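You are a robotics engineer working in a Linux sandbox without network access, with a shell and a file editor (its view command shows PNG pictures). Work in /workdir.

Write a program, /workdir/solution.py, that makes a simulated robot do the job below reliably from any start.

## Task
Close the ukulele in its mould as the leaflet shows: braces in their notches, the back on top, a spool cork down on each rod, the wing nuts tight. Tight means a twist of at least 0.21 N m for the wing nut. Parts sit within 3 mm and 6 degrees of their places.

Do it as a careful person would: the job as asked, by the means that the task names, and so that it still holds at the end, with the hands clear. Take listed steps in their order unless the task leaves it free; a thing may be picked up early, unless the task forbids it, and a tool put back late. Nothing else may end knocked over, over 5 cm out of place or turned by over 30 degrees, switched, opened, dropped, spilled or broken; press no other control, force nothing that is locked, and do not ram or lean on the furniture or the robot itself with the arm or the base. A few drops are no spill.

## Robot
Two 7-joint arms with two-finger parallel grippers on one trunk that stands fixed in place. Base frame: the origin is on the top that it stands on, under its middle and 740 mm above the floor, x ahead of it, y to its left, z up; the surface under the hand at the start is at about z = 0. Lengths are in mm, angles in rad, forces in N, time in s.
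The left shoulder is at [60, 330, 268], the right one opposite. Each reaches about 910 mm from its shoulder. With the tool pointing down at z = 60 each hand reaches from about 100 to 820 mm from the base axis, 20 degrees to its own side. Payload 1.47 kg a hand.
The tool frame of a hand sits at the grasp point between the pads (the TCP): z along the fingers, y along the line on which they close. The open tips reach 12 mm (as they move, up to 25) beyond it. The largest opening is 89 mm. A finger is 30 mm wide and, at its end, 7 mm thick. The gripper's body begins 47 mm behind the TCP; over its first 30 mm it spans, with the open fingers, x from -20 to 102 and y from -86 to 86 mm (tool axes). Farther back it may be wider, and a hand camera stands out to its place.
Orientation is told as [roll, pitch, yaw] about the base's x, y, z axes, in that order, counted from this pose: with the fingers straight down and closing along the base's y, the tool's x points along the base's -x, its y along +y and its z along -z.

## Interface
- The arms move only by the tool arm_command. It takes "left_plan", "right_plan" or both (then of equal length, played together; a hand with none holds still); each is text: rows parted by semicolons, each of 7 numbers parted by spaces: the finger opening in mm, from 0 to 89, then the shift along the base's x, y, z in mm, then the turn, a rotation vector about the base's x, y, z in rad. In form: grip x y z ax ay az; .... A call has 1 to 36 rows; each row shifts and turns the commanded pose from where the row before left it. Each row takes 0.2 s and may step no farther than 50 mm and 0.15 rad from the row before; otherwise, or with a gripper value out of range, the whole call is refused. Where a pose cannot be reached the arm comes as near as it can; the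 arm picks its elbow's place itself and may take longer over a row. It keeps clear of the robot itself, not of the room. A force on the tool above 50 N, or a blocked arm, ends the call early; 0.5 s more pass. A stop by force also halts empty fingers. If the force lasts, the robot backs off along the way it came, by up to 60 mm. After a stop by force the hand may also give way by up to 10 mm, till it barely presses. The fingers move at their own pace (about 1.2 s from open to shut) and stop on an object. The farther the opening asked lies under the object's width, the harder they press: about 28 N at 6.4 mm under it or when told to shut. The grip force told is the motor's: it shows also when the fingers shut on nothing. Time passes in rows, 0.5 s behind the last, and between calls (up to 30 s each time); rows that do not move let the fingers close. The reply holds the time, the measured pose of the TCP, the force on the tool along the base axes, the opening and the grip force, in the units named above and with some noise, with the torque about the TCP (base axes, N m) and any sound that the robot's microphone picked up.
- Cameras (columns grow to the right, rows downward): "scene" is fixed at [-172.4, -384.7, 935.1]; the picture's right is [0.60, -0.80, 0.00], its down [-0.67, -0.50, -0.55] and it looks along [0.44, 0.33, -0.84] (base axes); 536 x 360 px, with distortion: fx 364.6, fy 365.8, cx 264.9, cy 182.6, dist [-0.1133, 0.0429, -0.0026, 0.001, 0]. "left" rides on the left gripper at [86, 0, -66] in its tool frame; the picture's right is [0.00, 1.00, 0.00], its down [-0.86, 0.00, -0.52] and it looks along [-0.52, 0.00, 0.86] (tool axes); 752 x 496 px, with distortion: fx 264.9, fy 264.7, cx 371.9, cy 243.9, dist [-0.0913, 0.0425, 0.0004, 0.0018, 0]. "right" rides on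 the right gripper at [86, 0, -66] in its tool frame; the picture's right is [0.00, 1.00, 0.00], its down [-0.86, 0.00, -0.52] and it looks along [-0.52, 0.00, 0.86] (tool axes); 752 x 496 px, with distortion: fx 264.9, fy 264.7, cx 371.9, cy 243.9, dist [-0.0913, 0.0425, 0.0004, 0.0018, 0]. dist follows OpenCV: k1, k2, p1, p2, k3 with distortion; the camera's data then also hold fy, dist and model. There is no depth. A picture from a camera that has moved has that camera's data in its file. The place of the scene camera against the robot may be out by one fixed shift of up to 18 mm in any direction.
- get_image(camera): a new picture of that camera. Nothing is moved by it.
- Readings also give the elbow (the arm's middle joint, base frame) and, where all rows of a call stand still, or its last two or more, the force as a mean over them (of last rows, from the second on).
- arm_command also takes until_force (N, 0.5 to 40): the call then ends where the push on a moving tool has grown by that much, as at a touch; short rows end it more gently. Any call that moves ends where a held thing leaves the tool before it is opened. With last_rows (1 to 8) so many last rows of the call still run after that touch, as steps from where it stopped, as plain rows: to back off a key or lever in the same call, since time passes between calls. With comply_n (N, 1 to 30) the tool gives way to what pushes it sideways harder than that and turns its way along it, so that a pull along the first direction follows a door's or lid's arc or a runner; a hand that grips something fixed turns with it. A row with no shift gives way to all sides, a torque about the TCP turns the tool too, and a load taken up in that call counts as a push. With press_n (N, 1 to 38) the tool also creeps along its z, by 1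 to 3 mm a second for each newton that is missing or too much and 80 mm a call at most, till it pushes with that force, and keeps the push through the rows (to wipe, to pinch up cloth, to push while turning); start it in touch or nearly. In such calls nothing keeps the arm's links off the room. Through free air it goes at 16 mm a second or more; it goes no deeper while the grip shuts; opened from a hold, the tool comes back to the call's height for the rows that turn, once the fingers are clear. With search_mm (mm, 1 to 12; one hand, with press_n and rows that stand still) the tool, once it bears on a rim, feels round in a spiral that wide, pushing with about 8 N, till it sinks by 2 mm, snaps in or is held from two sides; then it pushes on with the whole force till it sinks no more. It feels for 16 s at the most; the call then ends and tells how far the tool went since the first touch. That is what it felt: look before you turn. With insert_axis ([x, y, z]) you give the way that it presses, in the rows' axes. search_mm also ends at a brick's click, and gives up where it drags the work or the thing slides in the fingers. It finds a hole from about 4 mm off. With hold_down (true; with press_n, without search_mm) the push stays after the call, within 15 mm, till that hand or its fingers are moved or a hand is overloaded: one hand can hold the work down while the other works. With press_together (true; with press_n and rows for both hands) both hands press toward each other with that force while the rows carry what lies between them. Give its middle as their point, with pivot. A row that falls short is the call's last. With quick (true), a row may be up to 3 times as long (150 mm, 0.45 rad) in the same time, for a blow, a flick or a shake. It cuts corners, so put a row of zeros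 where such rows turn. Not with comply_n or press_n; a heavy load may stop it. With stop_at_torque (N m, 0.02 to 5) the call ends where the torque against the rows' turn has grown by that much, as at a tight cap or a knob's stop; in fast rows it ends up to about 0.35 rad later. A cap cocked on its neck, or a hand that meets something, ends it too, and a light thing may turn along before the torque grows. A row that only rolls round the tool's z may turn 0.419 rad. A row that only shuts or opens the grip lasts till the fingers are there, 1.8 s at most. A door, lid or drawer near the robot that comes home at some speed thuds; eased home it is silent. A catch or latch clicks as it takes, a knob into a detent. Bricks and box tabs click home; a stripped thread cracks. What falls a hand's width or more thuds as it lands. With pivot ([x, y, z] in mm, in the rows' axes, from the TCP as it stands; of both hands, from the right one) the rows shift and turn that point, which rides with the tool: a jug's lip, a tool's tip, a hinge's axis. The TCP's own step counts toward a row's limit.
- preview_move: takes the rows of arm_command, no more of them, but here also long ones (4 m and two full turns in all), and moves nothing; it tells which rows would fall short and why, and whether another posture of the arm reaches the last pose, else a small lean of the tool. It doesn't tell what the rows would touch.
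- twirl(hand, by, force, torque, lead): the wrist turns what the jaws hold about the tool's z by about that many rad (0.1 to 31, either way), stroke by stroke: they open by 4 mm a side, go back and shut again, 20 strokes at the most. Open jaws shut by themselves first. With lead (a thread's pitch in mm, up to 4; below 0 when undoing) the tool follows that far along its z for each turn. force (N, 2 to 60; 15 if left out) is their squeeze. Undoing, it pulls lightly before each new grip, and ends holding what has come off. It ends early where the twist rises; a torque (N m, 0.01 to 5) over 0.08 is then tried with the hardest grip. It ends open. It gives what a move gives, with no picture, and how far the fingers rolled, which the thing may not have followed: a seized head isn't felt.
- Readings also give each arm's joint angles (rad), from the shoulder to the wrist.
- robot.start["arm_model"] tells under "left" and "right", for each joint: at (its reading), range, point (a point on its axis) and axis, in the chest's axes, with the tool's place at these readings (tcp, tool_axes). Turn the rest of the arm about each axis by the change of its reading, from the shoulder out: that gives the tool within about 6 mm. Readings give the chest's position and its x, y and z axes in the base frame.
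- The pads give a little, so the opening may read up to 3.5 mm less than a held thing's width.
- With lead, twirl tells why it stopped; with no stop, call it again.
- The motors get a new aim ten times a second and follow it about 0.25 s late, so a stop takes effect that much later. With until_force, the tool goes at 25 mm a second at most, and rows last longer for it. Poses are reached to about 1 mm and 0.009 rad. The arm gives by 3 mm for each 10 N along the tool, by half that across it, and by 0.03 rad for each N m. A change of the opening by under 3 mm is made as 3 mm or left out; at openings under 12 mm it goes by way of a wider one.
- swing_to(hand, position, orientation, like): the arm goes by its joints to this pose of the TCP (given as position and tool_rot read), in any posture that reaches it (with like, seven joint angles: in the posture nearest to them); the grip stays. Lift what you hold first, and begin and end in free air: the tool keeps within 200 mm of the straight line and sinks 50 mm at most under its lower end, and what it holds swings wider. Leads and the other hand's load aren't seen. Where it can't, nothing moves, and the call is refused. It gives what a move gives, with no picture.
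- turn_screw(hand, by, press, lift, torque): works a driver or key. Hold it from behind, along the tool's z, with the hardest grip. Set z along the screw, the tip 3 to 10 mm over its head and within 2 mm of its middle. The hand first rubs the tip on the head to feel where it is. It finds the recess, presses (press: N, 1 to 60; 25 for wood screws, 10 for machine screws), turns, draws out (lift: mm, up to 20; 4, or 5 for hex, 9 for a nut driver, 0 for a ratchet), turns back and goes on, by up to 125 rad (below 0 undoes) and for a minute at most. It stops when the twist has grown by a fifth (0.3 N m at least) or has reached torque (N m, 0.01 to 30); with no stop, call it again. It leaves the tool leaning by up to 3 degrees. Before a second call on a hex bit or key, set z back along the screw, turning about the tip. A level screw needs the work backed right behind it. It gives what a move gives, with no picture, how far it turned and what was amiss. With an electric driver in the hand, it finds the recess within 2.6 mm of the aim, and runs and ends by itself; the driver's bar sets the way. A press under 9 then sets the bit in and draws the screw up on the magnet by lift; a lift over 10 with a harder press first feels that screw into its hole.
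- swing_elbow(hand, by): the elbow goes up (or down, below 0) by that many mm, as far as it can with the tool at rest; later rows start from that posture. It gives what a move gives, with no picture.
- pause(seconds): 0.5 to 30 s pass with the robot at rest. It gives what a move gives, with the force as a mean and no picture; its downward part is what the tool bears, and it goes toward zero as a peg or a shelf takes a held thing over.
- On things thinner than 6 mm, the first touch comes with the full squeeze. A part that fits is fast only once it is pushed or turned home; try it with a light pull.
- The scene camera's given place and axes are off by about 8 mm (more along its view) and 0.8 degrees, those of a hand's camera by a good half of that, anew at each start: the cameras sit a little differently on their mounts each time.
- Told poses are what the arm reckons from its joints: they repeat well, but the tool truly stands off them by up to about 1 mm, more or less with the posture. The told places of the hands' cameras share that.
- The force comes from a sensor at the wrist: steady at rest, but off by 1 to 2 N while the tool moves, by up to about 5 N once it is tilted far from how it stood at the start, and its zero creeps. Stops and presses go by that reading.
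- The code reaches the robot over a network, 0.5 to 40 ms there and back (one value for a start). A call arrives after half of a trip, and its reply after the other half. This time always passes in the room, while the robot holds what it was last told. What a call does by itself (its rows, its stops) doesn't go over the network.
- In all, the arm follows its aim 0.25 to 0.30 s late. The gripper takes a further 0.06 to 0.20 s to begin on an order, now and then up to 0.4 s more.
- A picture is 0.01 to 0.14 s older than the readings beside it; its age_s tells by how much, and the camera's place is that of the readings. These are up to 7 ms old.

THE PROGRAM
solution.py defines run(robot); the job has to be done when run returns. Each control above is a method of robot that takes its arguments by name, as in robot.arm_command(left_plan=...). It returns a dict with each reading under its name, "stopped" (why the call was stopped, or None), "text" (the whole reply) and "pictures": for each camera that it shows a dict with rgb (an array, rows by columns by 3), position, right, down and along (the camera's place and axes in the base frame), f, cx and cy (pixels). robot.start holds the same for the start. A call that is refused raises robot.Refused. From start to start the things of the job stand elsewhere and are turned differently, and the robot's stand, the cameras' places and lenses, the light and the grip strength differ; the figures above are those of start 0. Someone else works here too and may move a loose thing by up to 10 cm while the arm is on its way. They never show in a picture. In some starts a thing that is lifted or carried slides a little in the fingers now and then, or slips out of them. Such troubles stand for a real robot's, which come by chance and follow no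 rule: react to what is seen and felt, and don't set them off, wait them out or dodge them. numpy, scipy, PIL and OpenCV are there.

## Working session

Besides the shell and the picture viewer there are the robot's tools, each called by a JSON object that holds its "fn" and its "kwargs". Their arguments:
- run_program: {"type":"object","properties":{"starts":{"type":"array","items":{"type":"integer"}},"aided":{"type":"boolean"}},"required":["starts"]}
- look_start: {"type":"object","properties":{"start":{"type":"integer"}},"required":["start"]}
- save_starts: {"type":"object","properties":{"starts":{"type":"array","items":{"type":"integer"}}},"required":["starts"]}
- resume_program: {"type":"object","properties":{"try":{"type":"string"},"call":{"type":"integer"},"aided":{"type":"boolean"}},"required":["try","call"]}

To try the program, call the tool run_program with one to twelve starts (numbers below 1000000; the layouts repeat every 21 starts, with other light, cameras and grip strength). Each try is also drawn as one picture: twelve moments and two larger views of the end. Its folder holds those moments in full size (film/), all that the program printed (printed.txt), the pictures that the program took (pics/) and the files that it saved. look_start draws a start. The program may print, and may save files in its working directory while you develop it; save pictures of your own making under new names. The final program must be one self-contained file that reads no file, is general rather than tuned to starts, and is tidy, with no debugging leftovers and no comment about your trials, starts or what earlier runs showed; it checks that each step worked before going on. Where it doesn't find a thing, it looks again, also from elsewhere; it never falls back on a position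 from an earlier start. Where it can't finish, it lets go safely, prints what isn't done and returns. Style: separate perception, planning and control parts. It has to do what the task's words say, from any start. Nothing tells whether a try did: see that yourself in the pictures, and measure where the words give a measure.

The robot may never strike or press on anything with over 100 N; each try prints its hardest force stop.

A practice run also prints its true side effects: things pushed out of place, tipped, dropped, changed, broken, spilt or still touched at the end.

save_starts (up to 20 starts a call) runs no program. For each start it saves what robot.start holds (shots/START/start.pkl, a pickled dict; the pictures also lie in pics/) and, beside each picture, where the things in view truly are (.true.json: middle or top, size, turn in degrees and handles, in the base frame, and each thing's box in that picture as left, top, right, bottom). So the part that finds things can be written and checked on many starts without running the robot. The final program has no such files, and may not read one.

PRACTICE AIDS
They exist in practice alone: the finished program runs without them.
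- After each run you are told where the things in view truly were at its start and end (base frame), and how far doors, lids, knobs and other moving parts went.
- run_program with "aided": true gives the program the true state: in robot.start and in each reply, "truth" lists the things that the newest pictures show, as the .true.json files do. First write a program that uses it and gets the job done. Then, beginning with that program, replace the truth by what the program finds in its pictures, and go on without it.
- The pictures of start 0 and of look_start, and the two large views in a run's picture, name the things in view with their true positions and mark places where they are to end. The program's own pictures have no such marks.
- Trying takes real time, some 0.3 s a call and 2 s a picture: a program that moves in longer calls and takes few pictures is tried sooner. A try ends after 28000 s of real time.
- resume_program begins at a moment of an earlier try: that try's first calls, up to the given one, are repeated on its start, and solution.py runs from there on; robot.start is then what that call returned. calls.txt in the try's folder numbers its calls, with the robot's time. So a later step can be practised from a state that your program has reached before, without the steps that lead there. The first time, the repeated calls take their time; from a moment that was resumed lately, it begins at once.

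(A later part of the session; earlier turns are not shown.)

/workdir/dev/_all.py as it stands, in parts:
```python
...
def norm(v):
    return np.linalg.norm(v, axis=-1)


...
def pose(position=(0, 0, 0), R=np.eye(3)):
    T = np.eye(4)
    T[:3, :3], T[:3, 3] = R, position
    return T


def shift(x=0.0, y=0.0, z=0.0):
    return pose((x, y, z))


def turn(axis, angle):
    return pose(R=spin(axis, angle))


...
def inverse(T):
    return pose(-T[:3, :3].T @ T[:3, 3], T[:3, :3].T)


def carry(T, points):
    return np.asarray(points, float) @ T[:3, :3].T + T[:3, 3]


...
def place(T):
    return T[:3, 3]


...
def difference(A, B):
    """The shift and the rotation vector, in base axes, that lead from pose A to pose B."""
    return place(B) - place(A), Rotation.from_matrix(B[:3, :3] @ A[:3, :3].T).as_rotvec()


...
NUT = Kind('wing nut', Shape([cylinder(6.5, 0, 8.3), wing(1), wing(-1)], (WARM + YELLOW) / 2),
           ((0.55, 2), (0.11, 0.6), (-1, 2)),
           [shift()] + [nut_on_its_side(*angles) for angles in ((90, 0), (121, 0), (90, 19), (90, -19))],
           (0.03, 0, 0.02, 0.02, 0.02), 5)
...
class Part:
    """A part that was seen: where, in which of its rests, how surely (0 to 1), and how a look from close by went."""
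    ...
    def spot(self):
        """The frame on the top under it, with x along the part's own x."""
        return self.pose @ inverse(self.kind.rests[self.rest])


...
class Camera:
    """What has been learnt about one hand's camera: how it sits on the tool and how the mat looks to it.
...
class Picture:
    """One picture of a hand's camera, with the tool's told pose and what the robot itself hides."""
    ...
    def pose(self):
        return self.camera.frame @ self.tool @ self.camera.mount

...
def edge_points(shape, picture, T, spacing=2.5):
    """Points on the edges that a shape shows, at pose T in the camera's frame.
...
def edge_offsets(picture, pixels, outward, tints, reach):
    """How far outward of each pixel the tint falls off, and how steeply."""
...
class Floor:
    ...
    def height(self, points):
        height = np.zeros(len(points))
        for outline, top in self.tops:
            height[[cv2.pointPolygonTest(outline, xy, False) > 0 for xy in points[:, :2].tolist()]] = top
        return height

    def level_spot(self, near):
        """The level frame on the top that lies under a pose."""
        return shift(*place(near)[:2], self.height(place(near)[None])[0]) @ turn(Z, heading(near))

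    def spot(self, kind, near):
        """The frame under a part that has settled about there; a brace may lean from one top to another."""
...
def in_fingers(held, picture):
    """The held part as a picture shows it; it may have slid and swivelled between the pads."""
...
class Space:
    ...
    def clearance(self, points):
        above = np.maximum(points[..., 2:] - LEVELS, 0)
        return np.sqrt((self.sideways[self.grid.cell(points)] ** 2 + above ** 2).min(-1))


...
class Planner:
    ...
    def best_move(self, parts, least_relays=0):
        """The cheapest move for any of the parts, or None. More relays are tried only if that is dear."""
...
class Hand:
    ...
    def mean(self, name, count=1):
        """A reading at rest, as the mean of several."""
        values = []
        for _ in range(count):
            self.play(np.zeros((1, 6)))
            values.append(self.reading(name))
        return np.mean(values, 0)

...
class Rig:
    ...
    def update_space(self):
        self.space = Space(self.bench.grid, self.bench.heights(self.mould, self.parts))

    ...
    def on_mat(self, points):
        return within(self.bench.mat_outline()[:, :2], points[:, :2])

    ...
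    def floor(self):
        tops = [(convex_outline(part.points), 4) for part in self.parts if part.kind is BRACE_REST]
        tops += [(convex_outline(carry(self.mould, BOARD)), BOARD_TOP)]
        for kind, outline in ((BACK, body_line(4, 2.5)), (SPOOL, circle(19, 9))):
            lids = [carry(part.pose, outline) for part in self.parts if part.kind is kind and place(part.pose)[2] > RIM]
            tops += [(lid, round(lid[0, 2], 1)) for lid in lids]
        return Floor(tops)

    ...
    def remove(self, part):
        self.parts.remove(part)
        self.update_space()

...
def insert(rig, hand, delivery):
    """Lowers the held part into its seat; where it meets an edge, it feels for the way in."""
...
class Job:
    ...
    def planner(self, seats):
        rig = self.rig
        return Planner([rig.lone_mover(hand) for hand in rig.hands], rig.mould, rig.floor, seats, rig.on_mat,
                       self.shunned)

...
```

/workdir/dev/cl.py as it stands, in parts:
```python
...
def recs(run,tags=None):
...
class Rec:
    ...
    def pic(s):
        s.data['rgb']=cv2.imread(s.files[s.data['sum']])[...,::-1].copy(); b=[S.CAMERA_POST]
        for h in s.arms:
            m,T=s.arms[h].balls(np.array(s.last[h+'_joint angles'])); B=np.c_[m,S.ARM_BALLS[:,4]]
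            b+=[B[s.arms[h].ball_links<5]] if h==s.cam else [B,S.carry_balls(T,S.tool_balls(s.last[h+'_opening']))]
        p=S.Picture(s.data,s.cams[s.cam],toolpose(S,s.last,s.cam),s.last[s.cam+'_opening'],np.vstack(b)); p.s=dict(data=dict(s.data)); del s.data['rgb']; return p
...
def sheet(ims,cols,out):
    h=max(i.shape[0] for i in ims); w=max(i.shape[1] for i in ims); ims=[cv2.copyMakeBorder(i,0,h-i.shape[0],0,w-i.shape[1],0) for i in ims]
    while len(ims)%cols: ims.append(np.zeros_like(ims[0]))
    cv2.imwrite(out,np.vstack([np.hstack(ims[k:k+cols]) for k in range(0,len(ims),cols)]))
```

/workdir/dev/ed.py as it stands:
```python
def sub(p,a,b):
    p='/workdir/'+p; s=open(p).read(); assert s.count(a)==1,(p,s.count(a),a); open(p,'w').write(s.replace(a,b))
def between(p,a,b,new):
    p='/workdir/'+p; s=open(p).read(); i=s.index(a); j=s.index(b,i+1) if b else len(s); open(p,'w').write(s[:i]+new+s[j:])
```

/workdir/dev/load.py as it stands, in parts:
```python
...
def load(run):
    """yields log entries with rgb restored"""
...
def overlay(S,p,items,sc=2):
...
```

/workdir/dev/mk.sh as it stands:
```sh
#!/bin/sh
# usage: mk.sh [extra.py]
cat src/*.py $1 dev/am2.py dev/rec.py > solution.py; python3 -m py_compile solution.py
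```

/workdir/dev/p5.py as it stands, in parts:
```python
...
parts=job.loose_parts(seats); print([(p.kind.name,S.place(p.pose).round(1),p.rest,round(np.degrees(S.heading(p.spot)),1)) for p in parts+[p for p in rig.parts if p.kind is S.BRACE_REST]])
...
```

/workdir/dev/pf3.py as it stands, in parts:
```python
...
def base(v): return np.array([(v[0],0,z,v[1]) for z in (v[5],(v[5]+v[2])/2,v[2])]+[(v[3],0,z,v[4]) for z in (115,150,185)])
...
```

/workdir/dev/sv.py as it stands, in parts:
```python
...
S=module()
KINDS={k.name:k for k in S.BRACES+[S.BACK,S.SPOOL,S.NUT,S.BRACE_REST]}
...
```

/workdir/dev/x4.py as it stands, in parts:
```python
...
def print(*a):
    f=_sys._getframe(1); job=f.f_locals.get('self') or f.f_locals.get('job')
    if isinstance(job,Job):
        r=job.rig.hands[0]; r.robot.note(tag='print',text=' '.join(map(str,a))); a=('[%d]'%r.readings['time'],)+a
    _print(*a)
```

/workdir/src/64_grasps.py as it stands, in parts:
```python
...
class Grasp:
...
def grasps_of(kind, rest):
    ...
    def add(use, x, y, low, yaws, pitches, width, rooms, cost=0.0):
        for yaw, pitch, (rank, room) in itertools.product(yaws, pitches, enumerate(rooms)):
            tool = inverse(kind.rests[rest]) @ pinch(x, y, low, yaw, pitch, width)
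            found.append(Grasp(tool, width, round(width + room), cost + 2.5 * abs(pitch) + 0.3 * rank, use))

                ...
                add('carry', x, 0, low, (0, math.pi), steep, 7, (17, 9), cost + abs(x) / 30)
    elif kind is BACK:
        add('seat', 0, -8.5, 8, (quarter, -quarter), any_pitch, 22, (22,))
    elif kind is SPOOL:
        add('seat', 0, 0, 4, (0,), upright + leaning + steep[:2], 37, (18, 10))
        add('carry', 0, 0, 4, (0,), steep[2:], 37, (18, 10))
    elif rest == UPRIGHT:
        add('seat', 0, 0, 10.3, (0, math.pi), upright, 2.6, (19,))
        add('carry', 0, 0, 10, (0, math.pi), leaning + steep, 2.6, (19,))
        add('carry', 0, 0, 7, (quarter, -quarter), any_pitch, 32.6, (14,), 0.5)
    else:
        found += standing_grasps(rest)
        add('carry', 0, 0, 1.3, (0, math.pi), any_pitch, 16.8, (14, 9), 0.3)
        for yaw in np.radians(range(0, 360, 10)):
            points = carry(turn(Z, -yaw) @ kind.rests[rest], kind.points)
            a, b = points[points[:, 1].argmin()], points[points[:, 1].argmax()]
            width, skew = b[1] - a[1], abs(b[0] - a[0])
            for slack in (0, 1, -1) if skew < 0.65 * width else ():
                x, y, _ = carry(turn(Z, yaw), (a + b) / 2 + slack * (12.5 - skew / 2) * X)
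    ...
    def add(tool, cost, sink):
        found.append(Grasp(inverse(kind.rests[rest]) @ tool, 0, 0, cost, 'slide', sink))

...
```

```bash
cd /workdir; export OMP_NUM_THREADS=1 OPENBLAS_NUM_THREADS=1; cat > dev/z8.py <<'E'
"""all moves of parts with their outcome: z8.py PREFIX..."""
import sys; sys.path.insert(0,'dev')
from cl import *
from collections import Counter,defaultdict
tot=defaultdict(Counter)
for d in sorted(sum((glob.glob(f'runs/{p}*') for p in sys.argv[1:]),[])):
    if not os.path.exists(d+'/log.pkl'): continue
    L=pickle.load(open(d+'/log.pkl','rb')); idx=[i for i,l in enumerate(L) if l[0]=='note' and l[1]['tag']=='snap']+[len(L)]
    for a,b in zip(idx,idx[1:]):
        mv=[l[1] for l in L[a:b] if l[0]=='note' and l[1]['tag']=='move']
        if not mv: continue
        m=mv[0]; w=m['what']; kind=w.split(' [')[0]; use=w.split()[-1]; hand={'l':'left','r':'right'}[w.split()[-3]]
        pr=[l[1]['text'] for l in L[a:b] if l[0]=='note' and l[1]['tag']=='print']
        calls=[l for l in L[a:b] if l[0]!='note' and l[0]!='get_image' and hand+'_opening' in l[2]]
        k=next((i for i,l in enumerate(calls) if l[0]=='arm_command' and l[1].get(hand+'_plan','').startswith('0.0')),None)
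        if k is None or use=='slide': continue
        wd=calls[k][2][hand+'_opening']; pit=np.arcsin(m['reach'][2,0]); out='slip' if pr and 'slipped' in pr[0] else 'miss' if pr and 'missed' in pr[0] else 'ok'
        tot[kind.split()[-1] if 'brace' in kind else kind,use][out]+=1
        if out=='slip':
            j=next(i for i in range(k,len(calls)) if calls[i][2][hand+'_opening']<1.5)
            nx=[l[1]['what'] for l in L[b:] if l[0]=='note' and l[1]['tag']=='move' and l[1]['what'].startswith(kind[:-1])][:1]
            print(d[5:8]+d[14:],'%.0f'%calls[j][2]['time'],w,'pitch %.2f w %.1f'%(pit,wd),'call+%d %s'%(j-k,calls[j][0][:3]),np.round(calls[j][2][hand+'_position']).astype(int),'F%.0f'%calls[k][2][hand+'_finger_force'],'->',nx and nx[0][len(kind)-1:].split(']')[0])
for k,v in sorted(tot.items()): print(k,dict(v))
E
python3 dev/z8.py 028 029 030
```

```text
028102 1217 wing nut1 [ 411 -233] r c6.9 stand pitch -0.00 w 32.0 call+3 swi [ 555 -262  172] F28 -> 2 [ 485 -230
028102 1242 wing nut2 [ 485 -230] r c12.0 stand pitch -0.66 w 32.8 call+1 arm [ 475 -221  159] F28 -> 0 [ 455 -205
028103 426 back0 [324 427] l c1.6 seat pitch -0.00 w 22.0 call+2 swi [325 435 162] F26 -> 0 [323 427
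028103 646 wing nut0 [278 -80] l c0.6 seat pitch 0.00 w 2.9 call+1 arm [278 -78 119] F24 -> 0 [274 -79
028103 835 wing nut0 [308 410] l c1.3 seat pitch 0.00 w 2.9 call+2 swi [362 362 160] F23 -> 0 [355 370
02896 154 wing nut3 [225 359] r c17.2 carry pitch 0.15 w 12.2 call+1 arm [224 356 117] F28 -> 0 [235 367
02898 158 wing nut1 [406 294] l c5.6 stand pitch 0.00 w 32.9 call+3 swi [ 73 756 120] F28 -> 3 [281 323
02898 238 wing nut1 [492 488] l c15.1 carry pitch -0.00 w 33.2 call+3 swi [399 255 123] F28 -> 0 [102 747
029108 1113 wing nut1 [ 268 -135] r c14.7 carry pitch 0.15 w 31.3 call+1 arm [ 269 -136   87] F28 -> 2 [ 255 -134
029114 490 wing nut0 [ 568 -270] r c0.7 seat pitch 0.00 w 2.7 call+1 arm [ 568 -270  125] F25 -> 1 [ 124 -164
029114 1047 wing nut0 [318 300] r c1.6 seat pitch 0.00 w 2.7 call+1 arm [318 299 126] F25 -> 0 [320 299
029114 1265 wing nut0 [428 260] l c1.3 seat pitch 0.00 w 2.7 call+1 arm [426 259 125] F25 -> []
030118 1126 wing nut0 [ 548 -280] r c1.4 seat pitch 0.00 w 2.9 call+2 swi [ 560 -141  226] F20 -> 2 [ 524 -188
030118 1158 wing nut4 [ 525 -186] r c14.2 carry pitch -0.30 w 22.4 call+1 arm [ 522 -210   87] F23 -> 0 [ 526 -185
030122 925 wing nut3 [ 85 638] l c5.5 stand pitch 0.00 w 32.7 call+1 arm [ 80 660 120] F28 -> 0 [ 82 621
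030123 179 middle brace0 [132 164] r c1.7 seat pitch 0.00 w 7.1 call+3 swi [164 165 126] F20 -> 0 [156 180
030123 1172 wing nut1 [102  91] r c9.4 stand pitch 0.00 w 32.9 call+4 arm [423 307  61] F21 -> 2 [442 318
030123 1277 wing nut0 [422 353] l c0.9 seat pitch 0.00 w 2.8 call+1 arm [421 353 125] F18 -> 4 [376 305
030123 1453 wing nut2 [ 416 -260] r c14.4 carry pitch -0.30 w 10.8 call+1 arm [ 418 -255  120] F21 -> 4 [ 352 -280
030126 443 wing nut0 [358 390] l c0.8 seat pitch 0.00 w 2.8 call+2 swi [391 291 169] F24 -> 1 [ 200 -128
030126 630 wing nut4 [363 336] r c6.6 stand pitch 0.00 w 22.0 call+2 swi [372 302 128] F27 -> 1 [  53 -228
030126 1006 wing nut3 [ 428 -153] r c6.8 stand pitch 0.00 w 22.0 call+2 swi [ 538 -206  122] F27 -> 0 [ 494 -187
030127 186 short brace0 [162  69] r c1.2 seat pitch 0.00 w 6.8 call+1 arm [163  69 118] F28 -> 0 [163  68
030127 1125 wing nut0 [133  27] r c0.9 seat pitch 0.00 w 2.8 call+1 arm [133  26 124] F25 -> 2 [123  20
030127 1157 wing nut2 [123  20] l c13.8 carry pitch -0.15 w 21.1 call+1 arm [126  22  72] F28 -> 4 [122  18
030127 1274 wing nut4 [419 307] l c6.2 stand pitch -0.00 w 22.0 call+2 swi [458 320 148] F28 -> 3 [567 299
030127 1560 wing nut0 [589 280] l c1.4 seat pitch 0.00 w 2.8 call+1 arm [587 279 115] F25 -> 0 [588 278
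('back0', 'seat') {'ok': 26, 'slip': 1}
('brace0', 'carry') {'ok': 6}
('brace0', 'seat') {'ok': 83, 'slip': 2, 'miss': 1}
('brace1', 'pass') {'ok': 3}
('spool0', 'seat') {'ok': 134}
('wing nut0', 'carry') {'ok': 1, 'miss': 25}
('wing nut0', 'seat') {'ok': 128, 'slip': 10}
('wing nut1', 'carry') {'ok': 38, 'slip': 2}
('wing nut1', 'stand') {'ok': 82, 'slip': 3}
('wing nut2', 'carry') {'ok': 8, 'slip': 2}
('wing nut2', 'stand') {'slip': 1, 'ok': 14}
('wing nut3', 'carry') {'ok': 9, 'slip': 1}
('wing nut3', 'stand') {'miss': 4, 'ok': 15, 'slip': 2}
('wing nut4', 'carry') {'ok': 5, 'slip': 1}
('wing nut4', 'stand') {'miss': 3, 'ok': 19, 'slip': 2}
```

```bash
cd /workdir; export OMP_NUM_THREADS=1 OPENBLAS_NUM_THREADS=1
python3 - <<'E'
import sys; sys.path.insert(0,'dev')
from ed import *
sub('src/64_grasps.py','''        add('carry', 0, 0, 10, (0, math.pi), leaning + steep, 2.6, (19,))
        add('carry', 0, 0, 7, (quarter, -quarter), any_pitch, 32.6, (14,), 0.5)
''','''        add('carry', 0, 0, 1.5, (0, math.pi), leaning + steep, 13, (14, 9))
        for side in (1, -1):
            add('carry', 11 * side, 0, 2, (0, math.pi), upright, 13, (14, 9), 0.3)
            add('carry', 22 * side, 0, 3, (0, math.pi), upright, 2.6, (12, 8), 0.8)
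            add('carry', 0, 11 * side, 7, (quarter, -quarter), upright, 32.6, (14, 9), 0.8)
        add('carry', 0, 0, 7, (quarter, -quarter), any_pitch, 32.6, (14, 9), 0.5)
''')
E
sh dev/mk.sh dev/x4.py
cat > dev/mc.py <<'E'
"""mc.py RUN K N SEED: planner on nuts dropped at cramped places"""
import sys; N,seed=int(sys.argv[3]),int(sys.argv[4]); sys.path.insert(0,'dev'); import io,contextlib
with contextlib.redirect_stdout(io.StringIO()): exec(open('dev/p5.py').read().rsplit('t=time.time()',1)[0])
for p in parts: rig.parts.remove(p)
rig.update_space(); base=rig.space; rng=np.random.default_rng(seed); m0=S.place(rig.mould); res=[]; tried=0; bad=[]; feet=np.array([(60,330),(60,-330),(0,0)])
while len(res)<N:
    rest=rng.choice(5,p=(.35,.15,.2,.15,.15)); xy=m0[:2]+rng.uniform((-350,-450),(330,450)); spot=rig.floor.level_spot(S.shift(*xy)@S.turn(S.Z,rng.uniform(0,6.3)))
    p=S.Part(S.NUT,spot@S.NUT.rests[rest],rest); pts=p.points
    if not rig.on_mat(pts).all() or spot[2,3]>20 or (S.norm(feet-xy)<(85,85,70)).any(): continue
    c=base.clearance(pts*(1,1,0)+(0,0,spot[2,3]+2.5+3*(spot[2,3]>0)-2*(spot[2,3]==0))).min()
    if c<=0 or np.ptp(rig.floor.height(pts))>1: continue
    tried+=1
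    if c>8 and not spot[2,3] and (S.norm(feet-xy)>(110,110,90)).all(): continue
    rig.add(p); t=time.time(); m=job.planner(seats).best_move([p]); rig.parts.remove(p); res.append(m is not None)
    if m is None: bad.append(f'{(xy-m0[:2]).round().astype(int)}z{spot[2,3]:.0f}r{rest}c{c:.0f}')
print(sys.argv[1],m0.round(),'cramped',N,'of',tried,'no move',len(bad),' '.join(bad))
E
(time python3 dev/mc.py 030_start118 24 40 0) 2>&1 | grep -v "^user\|^sys\|^$" & python3 dev/mc.py 029_start114 26 40 1; wait
```

```text
029_start114 [358.  40.   0.] cramped 40 of 224 no move 13 [177 262]z0r4c1 [199 258]z0r0c4 [-282  -21]z0r0c96 [ 325 -412]z0r4c6 [278 263]z0r2c6 [-238 -307]z0r2c87 [-197  318]z0r0c51 [ 262 -420]z0r0c1 [-242 -433]z0r4c81 [-347 -112]z0r0c166 [ 228 -196]z0r4c4 [-216 -391]z0r0c56 [-129   53]z0r0c4
030_start118 [358.  40.   0.] cramped 40 of 184 no move 10 [-167 -413]z0r2c6 [-327  207]z0r4c141 [-226  342]z0r0c24 [81 -3]z14r4c4 [-350  220]z0r1c146 [-277  -43]z0r4c86 [-328 -288]z0r0c93 [-77  -7]z14r2c2 [74 36]z14r0c4 [-199 -375]z0r0c44
real	0m48.083s
```

```bash
cd /workdir; export OMP_NUM_THREADS=1 OPENBLAS_NUM_THREADS=1; python3 dev/lg.py 030_start121 200 310 | cut -c1-140 | grep -v "swi " | awk 'NR<70' | sed 's/ the force on.*/ STOP/' | sed -n '/short brace/,$p' | head -50
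```

```text
208 snap3 short brace0 [174 325] r c11.0 carry
210.7 r arm 1 g24 d[0. 0. 0.] a0.00  -> [ 320.5 -329.8  398.1] y3.14 o23.4 F[-0.4  0.2 -0.1] Tz0.00 
   look come_down 114
220.7 r arm 2 g24 d[-10.2  15.7 -43.9] a-0.00  -> [200.1 288.1  77.6] y2.17 o23.4 F[-0.3  0.3  0.1] Tz0.01 
   look come_down 116
   preview every row is in reach
223.2 r arm 9 g24 d[ -8.6  13.8 -38.5] a-0.00 until=4 -> [191.7 301.4  38.6] y2.17 o23.4 F[-0.3  0.2 -0.1] Tz0.01 
224.9 r arm 1 g0 d[0. 0. 0.] a0.00  -> [191.7 301.3  38.7] y2.17 o7.3 F[-0.4  0.3 -0.4] Tz0.00 
226.5 r arm 4 g0 d[ 19.7 -29.   82.9] a0.00  -> [211.4 272.3 121. ] y2.17 o7.3 F[-0.4  0.4 -0.1] Tz0.00 
   look pick 121
230.7 r arm 2 g0 d[  0.3   0.3 -59.6] a-0.00  -> [124.6  94.9  64.1] y-2.62 o7.3 F[-0.1  0.4 -0.1] Tz0.01 
234.3 r arm 16 g0 d[  0.   0. -36.] a0.00 until=2.5 -> [123.9  95.8  33.8] y-2.62 o7.3 F[-0.6 -0.1  0.3] Tz0.01  STOP
235.4 r arm 1 g24 d[0. 0. 0.] a0.00  -> [125.   95.1  34. ] y-2.62 o24.1 F[-0.4  0.4 -0.2] Tz0.03 
236.9 r arm 4 g24 d[ 0.  0. 90.] a0.00  -> [124.4  95.  124.1] y-2.62 o24.1 F[-0.3  0.2 -0.2] Tz0.01 
237 snap4 short brace0 [97 80] l c2.1 seat
   look come_down 131
244.4 l arm 2 g24 d[ -0.   -0.  -48.3] a-0.00  -> [109.   87.   69.4] y-2.61 o24.1 F[-0.2 -0.3 -0.6] Tz0.01 
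   look come_down 133
246.9 l arm 9 g24 d[ -0.6   0.2 -41.9] a-0.00 until=4 -> [108.8  86.7  27.6] y-2.62 o24.1 F[-0.2 -0.3 -0.6] Tz0.01 
248.2 l arm 1 g0 d[0. 0. 0.] a0.00  -> [108.8  86.8  27.5] y-2.62 o6.6 F[-0.2 -0.2 -0.6] Tz0.01 
249.7 l arm 4 g0 d[ 0.  0. 90.] a0.00  -> [108.6  87.1 117.5] y-2.62 o6.6 F[-0.2 -0.1 -0.5] Tz0.00 
   look pick 137
256.4 l arm 2 g0 d[ -8.1  -0.1 -52.2] a-0.00  -> [335.4 161.2 122.5] y0.00 o6.6 F[ 0.2 -0.2 -0.6] Tz0.01 
   look come_over_seat 140
259.5 l arm 18 g0 d[  0.   0. -43.] a0.00 until=3.5 -> [336.1 160.9  97.9] y0.00 o6.6 F[-0.5 -0.1  0.1] Tz0.01  STOP
260.2 l arm 1 g0 d[0. 0. 4.] a0.00  -> [335.8 161.1 102.1] y0.00 o6.6 F[-0.1 -0.2 -0.6] Tz0.01 
261.5 l arm 10 g0 d[  0.9  -0.  -22.4] a0.00 until=3.5 -> [336.7 161.6  97.9] y0.00 o6.6 F[-0.2 -0.3  0.2] Tz0.00  STOP
262.3 l arm 1 g0 d[0. 0. 4.] a0.00  -> [336.8 161.4 101.9] y0.00 o6.6 F[ 0.1 -0.2 -0.5] Tz0.00 
263.6 l arm 10 g0 d[ -1.8   0.  -22.4] a0.00 until=3.5 -> [334.7 161.4  98.1] y0.00 o6.6 F[-0.4  0.  -0.2] Tz0.01  STOP
264.4 l arm 1 g0 d[0. 0. 4.] a0.00  -> [334.8 161.3 101.8] y0.00 o6.6 F[ 0.  -0.1 -0.7] Tz0.01 
265.9 l arm 11 g0 d[  2.7  -0.  -22.6] a0.00 until=3.5 -> [337.9 161.5  97.9] y0.00 o6.6 F[-0.4 -0.3  0.1] Tz0.02  STOP
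266.6 l arm 1 g0 d[0. 0. 4.] a0.00  -> [337.9 161.4 102. ] y0.00 o6.6 F[-0.1  0.  -0.8] Tz0.00 
268.2 l arm 11 g0 d[ -3.6   0.  -22.4] a0.00 until=3.5 -> [334.2 160.9  97.7] y0.00 o6.6 F[-0.4 -0.1 -0.3] Tz0.00  STOP
268.9 l arm 1 g0 d[0. 0. 4.] a0.00  -> [333.7 161.  102. ] y0.00 o6.6 F[-0.3 -0.4 -0.8] Tz-0.01 
270.3 l arm 10 g0 d[  1.8   0.8 -22.2] a0.00 until=3.5 -> [336.3 162.   97.8] y0.00 o6.6 F[-0.4 -0.2  0.1] Tz0.00  STOP
271.1 l arm 1 g0 d[0. 0. 4.] a0.00  -> [336.2 162.2 101.8] y0.00 o6.6 F[ 0.  -0.1 -0.4] Tz0.00 
272.4 l arm 10 g0 d[ -0.   -1.6 -22.3] a0.00 until=3.5 -> [336.1 160.8  97.5] y0.00 o6.6 F[-0.1  0.   0. ] Tz0.02  STOP
273.2 l arm 1 g0 d[0. 0. 4.] a0.00  -> [335.8 160.9 101.9] y0.00 o6.6 F[-0.2 -0.1 -0.5] Tz0.00 
274.7 l arm 11 g0 d[  2.7   0.8 -22. ] a0.00 until=3.5 -> [339.1 161.5  97.4] y0.00 o6.6 F[-0.4  0.   0.4] Tz0.01  STOP
275.4 l arm 1 g0 d[0.  0.  4.2] a0.00  -> [339.2 161.7 102. ] y0.00 o6.6 F[-0.3 -0.1 -0.4] Tz-0.01 
277.2 l arm 12 g0 d[ -5.4   0.  -22. ] a0.00 until=3.5 -> [332.9 161.3  97.4] y0.00 o6.6 F[-0.3  0.2  0.1] Tz-0.01  STOP
278.0 l arm 1 g0 d[0.  0.  4.2] a0.00  -> [333.6 160.7 101.9] y0.00 o6.6 F[ 0.   0.1 -0.7] Tz0.01 
278   !! Trying again: the short brace does not go into its place
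279.5 r pau  -> [ 439.8 -330.2  398.1] y3.14 o24.1 F[-0.2  0.4 -0.1] Tz0.01 
281.2 l arm 4 g0 d[ 0.4 -0.5 30.3] a0.00 until=15 -> [333.6 160.7 132.1] y0.00 o6.6 F[-0.2  0.1 -0.6] Tz0.00 
287.3 l arm 3 g0 d[ -0.   -0.  -60.3] a-0.00  -> [134.1  37.9  57.3] y2.09 o6.6 F[-0.1 -0.2 -0.2] Tz0.01 
290.9 l arm 16 g0 d[  0.   0. -36.] a0.00 until=2.5 -> [134.3  37.6  27.6] y2.09 o6.6 F[-0.2  0.3  0.2] Tz0.01  STOP
292.1 l arm 1 g24 d[0. 0. 0.] a0.00  -> [134.3  37.6  27.5] y2.09 o24.1 F[ 0.   0.  -0.6] Tz0.01 
293.5 l arm 4 g24 d[ 0.  0. 90.] a0.00  -> [134.2  38.1 117.9] y2.09 o24.1 F[-0.1  0.  -0.6] Tz-0.01 
294 snap5 short brace0 [127  50] l c1.5 seat
```

```bash
cd /workdir; export OMP_NUM_THREADS=1 OPENBLAS_NUM_THREADS=1; python3 dev/lg.py 030_start125 165 290 | cut -c1-140 | grep -v "swi " | sed 's/ the force on.*/ STOP/' | sed -n '/short brace/,$p' | grep "snap\|until=3.5\|until=7\|!!\|g0 d\[0. 0. 0" | head -30; python3 dev/lg.py 030_start120 320 400 | cut -c1-140 | grep -v "swi " | sed 's/ the force on.*/ STOP/' | grep "snap\|until=3.5\|until=7\|!!\|g0 d\[0. 0. 0" | head -30
```

```text
194 snap2 short brace0 [129 246] r c4.1 seat
208.3 r arm 1 g0 d[0. 0. 0.] a0.00  -> [134.7 234.7  32.1] y2.02 o6.8 F[0.1 0.4 0.1] Tz0.02 
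220.2 r arm 18 g0 d[  0.   0. -43.] a0.00 until=3.5 -> [376.   62.7 102.1] y-3.14 o6.8 F[-0.2  0.2  0.5] Tz0.02  STOP
222.4 r arm 11 g0 d[ -0.9  -0.  -23.7] a0.00 until=3.5 -> [375.1  61.9 102.3] y-3.14 o6.8 F[0.1 0.4 0.4] Tz0.03  STOP
224.8 r arm 11 g0 d[  1.8   0.  -23.9] a0.00 until=3.5 -> [377.6  62.2 102.1] y-3.14 o6.8 F[0.1 0.3 1. ] Tz0.03  STOP
227.1 r arm 11 g0 d[ -2.7  -0.  -23.7] a0.00 until=3.5 -> [374.4  62.9 102. ] y-3.14 o6.8 F[-0.1  0.1  0.7] Tz0.01  STOP
229.4 r arm 11 g0 d[  3.6   0.  -23.6] a0.00 until=3.5 -> [377.7  62.2 102.1] y-3.14 o6.8 F[-0.1  0.   0.8] Tz0.02  STOP
231.7 r arm 11 g0 d[ -1.8  -0.8 -23.7] a0.00 until=3.5 -> [375.8  62.1 102.1] y-3.14 o6.8 F[-0.3  0.5  0.4] Tz0.03  STOP
233.9 r arm 11 g0 d[ -0.    1.6 -23.7] a0.00 until=3.5 -> [375.9  63.5 101.9] y-3.14 o6.8 F[-0.2 -0.2  1. ] Tz0.01  STOP
236.2 r arm 11 g0 d[ -2.7  -0.8 -23.5] a0.00 until=3.5 -> [373.3  62.8 101.7] y-3.14 o6.8 F[0.2 0.4 0.6] Tz0.03  STOP
238.7 r arm 12 g0 d[  5.4   0.  -23.3] a0.00 until=3.5 -> [379.2  62.2 101.6] y-3.14 o6.8 F[0.  0.  0.9] Tz0.02  STOP
240   !! Trying again: the short brace does not go into its place
255 snap3 short brace0 [ 438 -239] l c1.5 seat
267.0 l arm 1 g0 d[0. 0. 0.] a0.00  -> [ 428.  -233.1   27.3] y-0.53 o6.8 F[-0.5 -0.3 -0.1] Tz0.02 
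278.6 l arm 18 g0 d[  0.   0. -43.] a0.00 until=3.5 -> [370.6  62.3  83.7] y3.14 o6.8 F[-0.6  0.   0.5] Tz0.02  STOP
281 snap4 long brace0 [106  31] l c4.4 seat
288.3 l arm 1 g0 d[0. 0. 0.] a0.00  -> [111.1  22.3  28.9] y2.13 o6.8 F[-0.5 -0.4  0.5] Tz0.00 
327.4 r arm 1 g0 d[0. 0. 0.] a0.00  -> [ 456.3 -276.7   28.3] y1.72 o36.5 F[-0.5  0.   0.1] Tz0.00 
335.9 r arm 22 g0 d[  0.   0. -54.] a0.00 until=3.5 -> [218.  -65.5 108.7] y2.62 o36.1 F[-0.1 -0.6  0.5] Tz0.00  STOP
337.4 r arm 10 g0 d[  0.    0.  -12.3] a0.00 until=7 -> [218.1 -65.2 108.4] y2.62 o36.1 F[-0.3  0.  -0.3] Tz0.00  STOP
339.4 r arm 14 g0 d[ -1.    0.6 -33. ] a0.00 until=3.5 -> [217.2 -64.9 127.4] y2.62 o36.1 F[ 0.6 -0.8 -0.7] Tz-0.01  STOP
349.5 r arm 3 g0 d[0. 0. 0.] a0.00 press=9 searc=5 inser=[0, 0, -1] -> [217.5 -65.8 107.1] y2.61 o36.1 F[ 0.8  0.  -0.3] Tz-0.01  it sank an
351.5 r arm 14 g0 d[  1.   -1.8 -33. ] a0.00 until=3.5 -> [217.7 -65.7 126.9] y2.62 o36.1 F[ 0.2  4.  -2.6] Tz0.01  STOP
360.0 r arm 3 g0 d[0. 0. 0.] a0.00 press=9 searc=5 inser=[0, 0, -1] -> [217.1 -65.3 106.7] y2.61 o36.1 F[ 0.7 -0.5  0.9] Tz-0.01  it sank an
361.8 r arm 14 g0 d[  1.    1.8 -33. ] a0.00 until=3.5 -> [218.5 -64.4 128. ] y2.62 o36.1 F[-0.7 -0.2 -0.1] Tz-0.01  STOP
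368.7 r arm 3 g0 d[0. 0. 0.] a0.00 press=9 searc=5 inser=[0, 0, -1] -> [218.4 -65.6 107. ] y2.62 o36.1 F[-0.6  0.   0.2] Tz0.00  it sank and
369   !! Trying again: the spool does not go into its place
385 snap6 spool0 [ 338 -234] l c0.9 seat
398.3 l arm 1 g0 d[0. 0. 0.] a0.00  -> [ 338.7 -233.6   28.8] y-0.56 o37.6 F[-0.1  0.2  0.1] Tz0.00 
```

```bash
cd /workdir; export OMP_NUM_THREADS=1 OPENBLAS_NUM_THREADS=1; cat > dev/z9.py <<'E'
"""z9.py RUN t0 t1: held estimate vs truth"""
import sys; sys.path.insert(0,'dev')
from cl import *
ims=[]
for run,t0,t1 in zip(sys.argv[1::3],sys.argv[2::3],sys.argv[3::3]):
  for r in recs(run,['come_down','pick','come_over_seat']):
    if float(t0)<=r.t<=float(t1):
        p=r.pic(); part=r.held or r.part; T=r.pose@part.pose if r.held else part.pose; s=''
        if r.held:
            q=S.in_fingers(r.held,p); o,a=S.difference(r.held.pose,q.pose); s='seen %s a%.3f b%.2f'%(S.place(r.pose@q.pose).round(1),a[1],q.belief); T=r.pose@q.pose
            im=overlay(S,p,[(part.kind.shape,T)],2); ims.append(im[:800,350:1150])
        t=[x for x in r.truth if x['name']==part.kind.name]
        print(run[4:],'%.0f'%r.t,r.tag,S.place(r.pose@part.pose if r.held else part.pose).round(1),s,t and (t[0]['centre'],t[0]['yaw'],t[0]['tilt'],t[0]['foot_top_z']))
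sheet(ims,2,'v/see.png')
E
python3 dev/z9.py 030_start121 237 260 030_start125 194 220
```

```text
start121 243 come_down [97.4 79.7  6.5]  ([98.0, 80.0, 7.0], -60.0, 0, [0.0, 13.0])
start121 244 come_down [97.4 79.7  6.5]  ([98.0, 80.0, 7.0], -60.0, 0, [0.0, 13.0])
start121 250 pick [96.9 80.4 96.3] seen [90.1 76.5 96.2] a0.000 b0.67 ([97.0, 80.0, 96.0], -60.0, 0, [90.0, 103.0])
start121 256 come_over_seat [357.  161.3 101.5] seen [348.6 161.5 101.5] a0.004 b0.48 ([350.0, 162.0, 102.0], 90.0, 1, [95.0, 109.0])
start125 203 come_down [129.1 246.1   6.8]  ([129.0, 245.0, 7.0], 26.0, 0, [0.0, 13.0])
start125 204 come_down [129.1 246.1   6.8]  ([129.0, 245.0, 7.0], 26.0, 0, [0.0, 13.0])
start125 210 pick [157.9 188.   68.4] seen [155.1 193.4  70.2] a-0.000 b0.61 ([158.0, 186.0, 69.0], 26.0, 1, [62.0, 75.0])
start125 217 come_over_seat [358.   63.5 101.5] seen [356.7  63.2 102. ] a0.001 b0.23 ([364.0, 62.0, 100.0], 90.0, 0, [93.0, 106.0])
```

View /workdir/v/see.png

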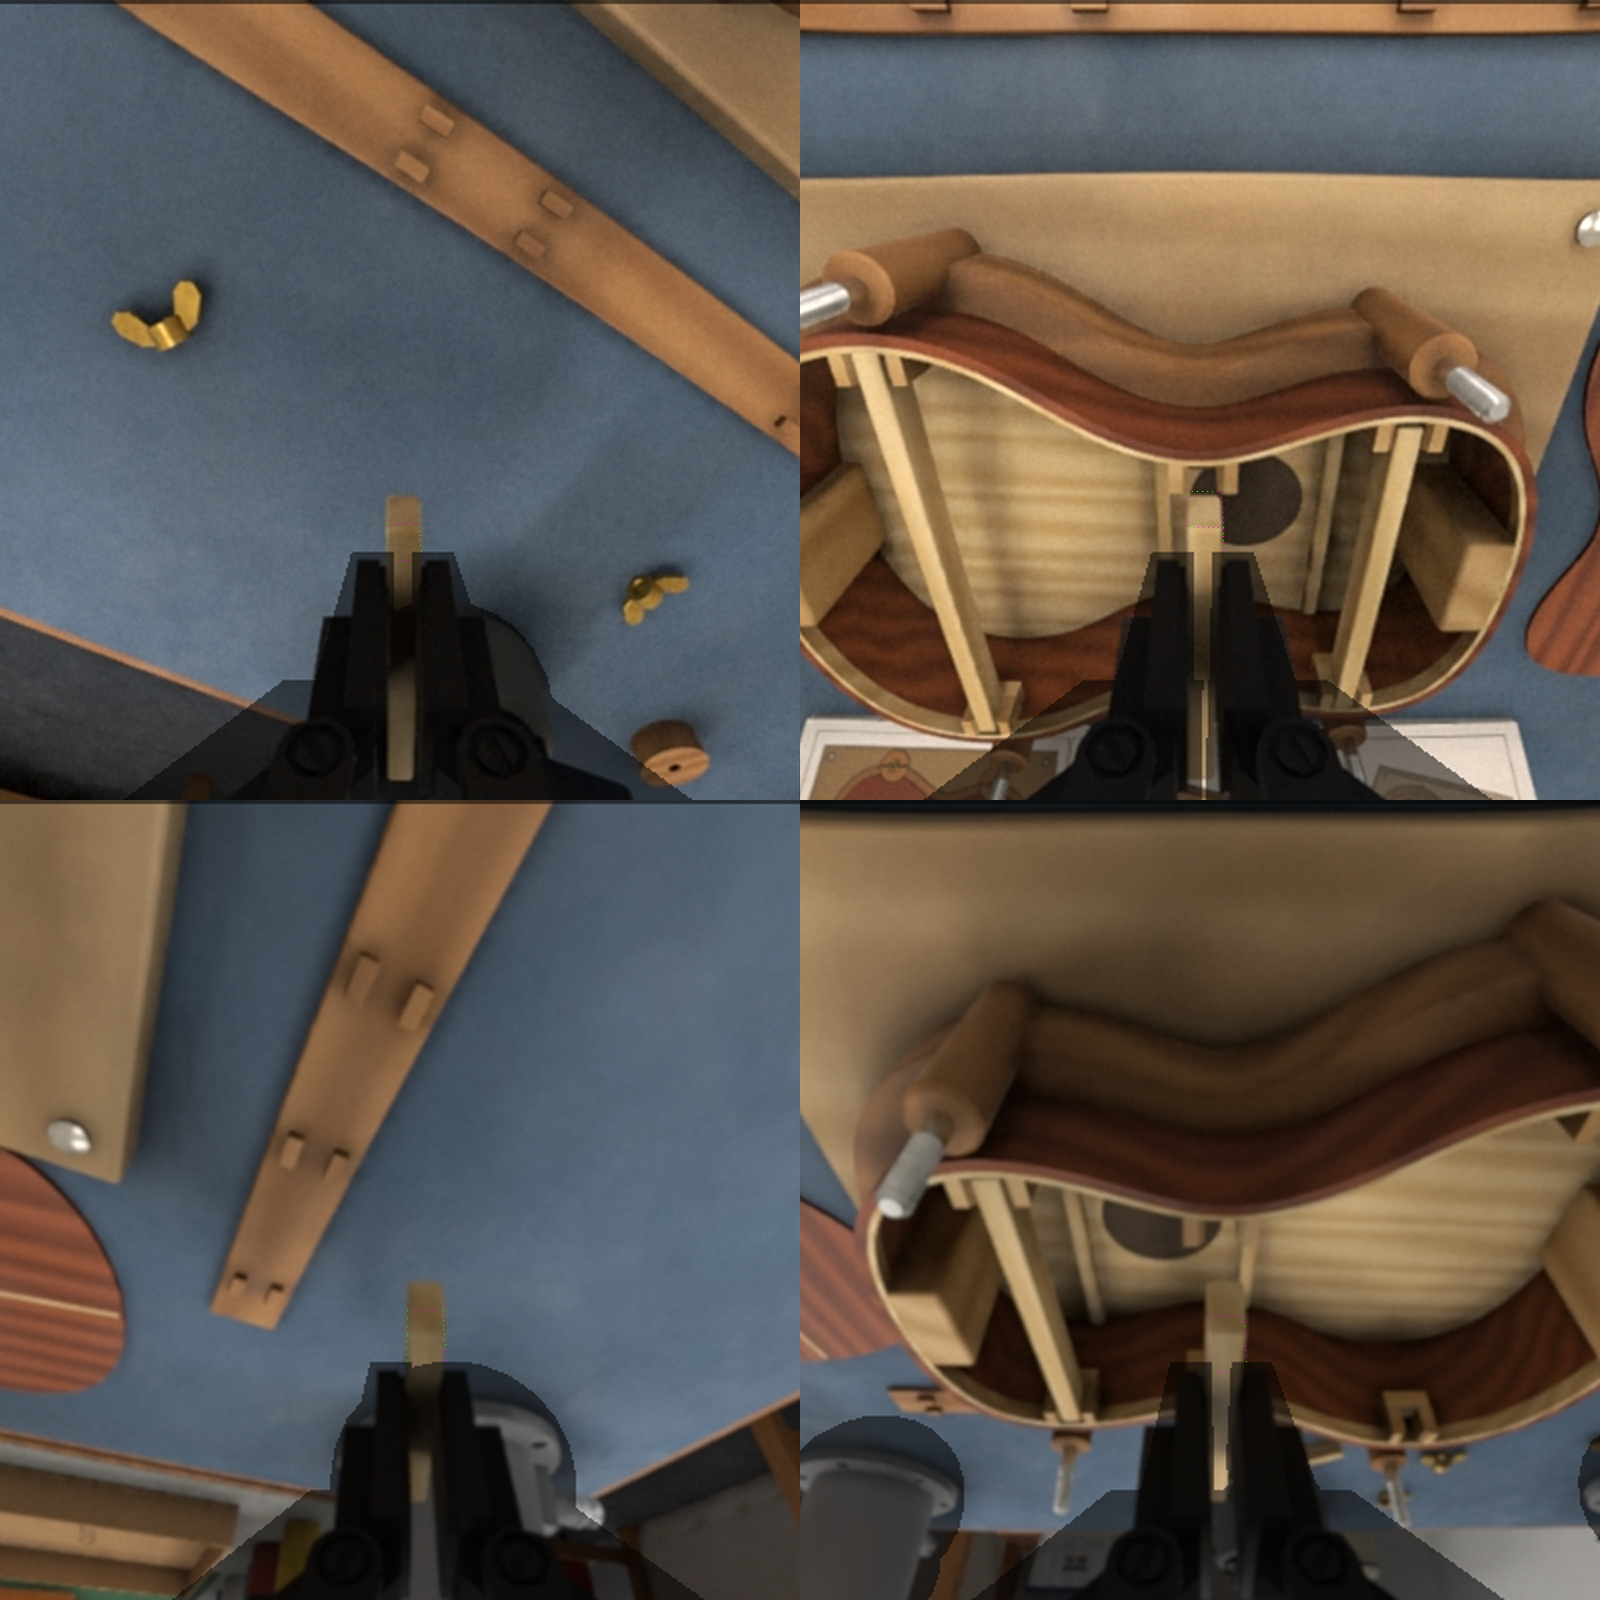

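```bash
cd /workdir; export OMP_NUM_THREADS=1 OPENBLAS_NUM_THREADS=1; cat > dev/h1.py <<'E'
"""cache held-brace pictures with truth"""
import sys; sys.path.insert(0,'dev')
from cl import *
out=[]
for d in sorted(glob.glob('runs/028*')+glob.glob('runs/029*')+glob.glob('runs/030*')):
    for r in recs(d[5:],['pick','come_over_seat']):
        if r.held and r.held.kind in S.BRACES:
            t=[x for x in r.truth if x['name']==r.held.kind.name]
            if not t: continue
            p=r.pic(); T=r.pose@r.held.pose; e=S.carry(S.inverse(T),np.array(t[0]['centre'],float)); e=r.held.pose[:3,:3]@e
            d0=dict(p.s['data']); d0['rgb']=cv2.imencode('.png',p.rgb)[1]
            out.append(dict(name=d[5:8]+d[14:]+' %.0f'%r.t,tag=r.tag,kind=r.held.kind.name,rest=r.held.rest,pose=r.held.pose,err=e,data=d0,cam=(p.camera.mount,p.camera.mat_colour,p.camera.frame),tool=p.tool,opening=p.opening,balls=p.robot_balls))
pickle.dump(out,open('v/held.pkl','wb')); print(len(out))
E
python3 dev/h1.py; cat > dev/h2.py <<'E'
import sys; sys.path.insert(0,'dev')
from cl import *
D=pickle.load(open('v/held.pkl','rb'))
def load(d):
    data=dict(d['data']); data['rgb']=cv2.imdecode(data['rgb'],1); return S.Part(KINDS[d['kind']],d['pose'],d['rest']),S.Picture(data,S.Camera(*d['cam']),d['tool'],d['opening'],d['balls'])
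if __name__=='__main__':
  rows=[]
  for d in D:
    h,p=load(d); q=S.in_fingers(h,p); o,a=S.difference(h.pose,q.pose); ax=h.pose[:3,0]*np.sign(h.pose[0,0]); e0=d['err']@ax; e1=(d['err']-o)@ax if q.belief>.55 else e0
    rows.append((d['tag']=='pick',e0,e1,q.belief))
    if max(abs(e0),abs(e1))>2: print(d['name'],d['tag'],d['kind'][0],'x0 %.0f'%S.place(h.pose)[0],'before %.1f after %.1f b%.2f'%(e0,e1,q.belief))
  rows=np.array(rows)
  for k in(1,0): r=rows[rows[:,0]==k]; print(k,len(r),'before med/90%',np.percentile(abs(r[:,1]),(50,90)).round(2),'after',np.percentile(abs(r[:,2]),(50,90)).round(2),'bias',np.median(r[:,1:3],0).round(2),'b<.55',(r[:,3]<.55).sum())
E
python3 dev/h2.py
```

```text
174
028104 207 pick s x0 -4 before 3.7 after 3.7 b0.00
029110 238 pick m x0 -11 before -2.9 after -0.1 b0.70
029114 220 pick l x0 -8 before 2.1 after 3.6 b0.83
030120 204 pick s x0 -4 before -0.5 after 5.4 b0.57
030120 208 come_over_seat s x0 -10 before 5.6 after 5.6 b0.32
030120 249 pick l x0 -62 before 2.2 after 3.0 b0.92
030121 250 pick s x0 -14 before -0.1 after 7.7 b0.67
030121 256 come_over_seat s x0 -22 before 7.0 after 7.0 b0.48
030125 210 pick s x0 -4 before 1.9 after 7.9 b0.61
030125 217 come_over_seat s x0 -11 before 6.0 after 6.0 b0.23
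030126 223 pick m x0 8 before 0.6 after 2.1 b0.92
1 93 before med/90% [0.52 1.58] after [0.57 1.58] bias [0.07 0.52] b<.55 3
0 81 before med/90% [0.55 1.71] after [0.48 1.62] bias [0.44 0.39] b<.55 71
```

```bash
cd /workdir; export OMP_NUM_THREADS=1 OPENBLAS_NUM_THREADS=1; cat > dev/h3.py <<'E'
import sys; sys.path.insert(0,'dev')
from h2 import *
for d in D:
    if d['tag']=='pick' and d['name'] in('030120 204','030121 250','030125 210','029110 238','028104 238','029116 190','029109 200','028102 251','02896 268'):
        h,p=load(d); s=''
        for x in range(-9,7,1):
            T=p.pose@S.inverse(p.camera.mount)@S.shift(x)@h.pose; pts,pix,out,tints=S.edge_points(h.kind.shape,p,S.inverse(p.pose)@T); off,st=S.edge_offsets(p,pix,out,tints,2)
            ok=np.clip(st/.08,0,1)*np.clip(1.75-abs(off),0,1); end=abs(abs(pts[:,0])-h.kind.length/2)<.01
            s+=' %d:%2.0f/%2.0f'%(x,99*ok.mean(),99*ok[end].mean() if end.any() else 0)
        print(d['name'],d['kind'][0],'e%.1f'%d['err'][0],len(pts),s)
E
python3 dev/h3.py
```

```text
028102 251 m e-1.3 107  -9:39/15 -8:36/17 -7:41/26 -6:40/17 -5:42/23 -4:47/34 -3:49/36 -2:52/37 -1:55/42 0:51/32 1:42/ 1 2:42/ 3 3:41/ 5 4:42/ 8 5:41/ 8 6:40/ 5
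028104 238 s e-0.5 105  -9:42/47 -8:44/52 -7:42/49 -6:40/45 -5:44/54 -4:41/47 -3:40/45 -2:45/53 -1:46/59 0:42/47 1:35/26 2:32/15 3:31/14 4:30/12 5:31/15 6:29/ 8
02896 268 s e-0.2 20  -9:14/20 -8: 9/ 9 -7: 8/ 8 -6: 8/ 8 -5: 3/ 3 -4: 6/ 5 -3: 1/ 1 -2:24/27 -1:61/68 0:50/54 1:33/33 2: 9/ 9 3: 5/ 5 4: 0/ 0 5: 1/ 1 6: 1/ 1
029109 200 l e1.0 168  -9:34/ 9 -8:34/ 8 -7:35/ 9 -6:35/11 -5:36/12 -4:35/ 9 -3:36/14 -2:36/14 -1:37/21 0:42/55 1:38/25 2:41/41 3:37/ 9 4:36/ 6 5:36/ 2 6:36/ 1
029110 238 m e-2.9 131  -9:63/19 -8:64/20 -7:67/22 -6:69/37 -5:71/36 -4:70/33 -3:75/53 -2:74/42 -1:65/16 0:63/ 6 1:60/ 8 2:60/ 4 3:58/ 4 4:65/32 5:57/ 3 6:57/11
029116 190 l e-0.3 162  -9:42/11 -8:42/ 8 -7:42/10 -6:43/10 -5:44/12 -4:45/11 -3:45/14 -2:44/ 3 -1:51/43 0:47/18 1:44/ 3 2:45/12 3:46/18 4:46/25 5:45/16 6:43/ 7
030120 204 s e-0.7 71  -9:53/53 -8:53/53 -7:52/52 -6:46/46 -5:47/49 -4:48/52 -3:46/51 -2:37/43 -1:45/52 0:29/31 1:21/21 2:18/15 3:14/ 8 4:13/ 7 5:13/ 5 6:13/ 3
030121 250 s e-0.1 56  -9:60/60 -8:65/65 -7:61/61 -6:60/60 -5:54/55 -4:53/55 -3:48/49 -2:46/48 -1:57/59 0:37/31 1:35/26 2:32/19 3:28/15 4:28/11 5:29/ 9 6:27/10
030125 210 s e1.6 62  -9:59/50 -8:65/59 -7:62/55 -6:54/45 -5:47/41 -4:47/40 -3:46/41 -2:42/36 -1:33/25 0:39/36 1:27/17 2:20/ 4 3:19/ 2 4:19/ 3 5:19/ 3 6:19/ 5
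```

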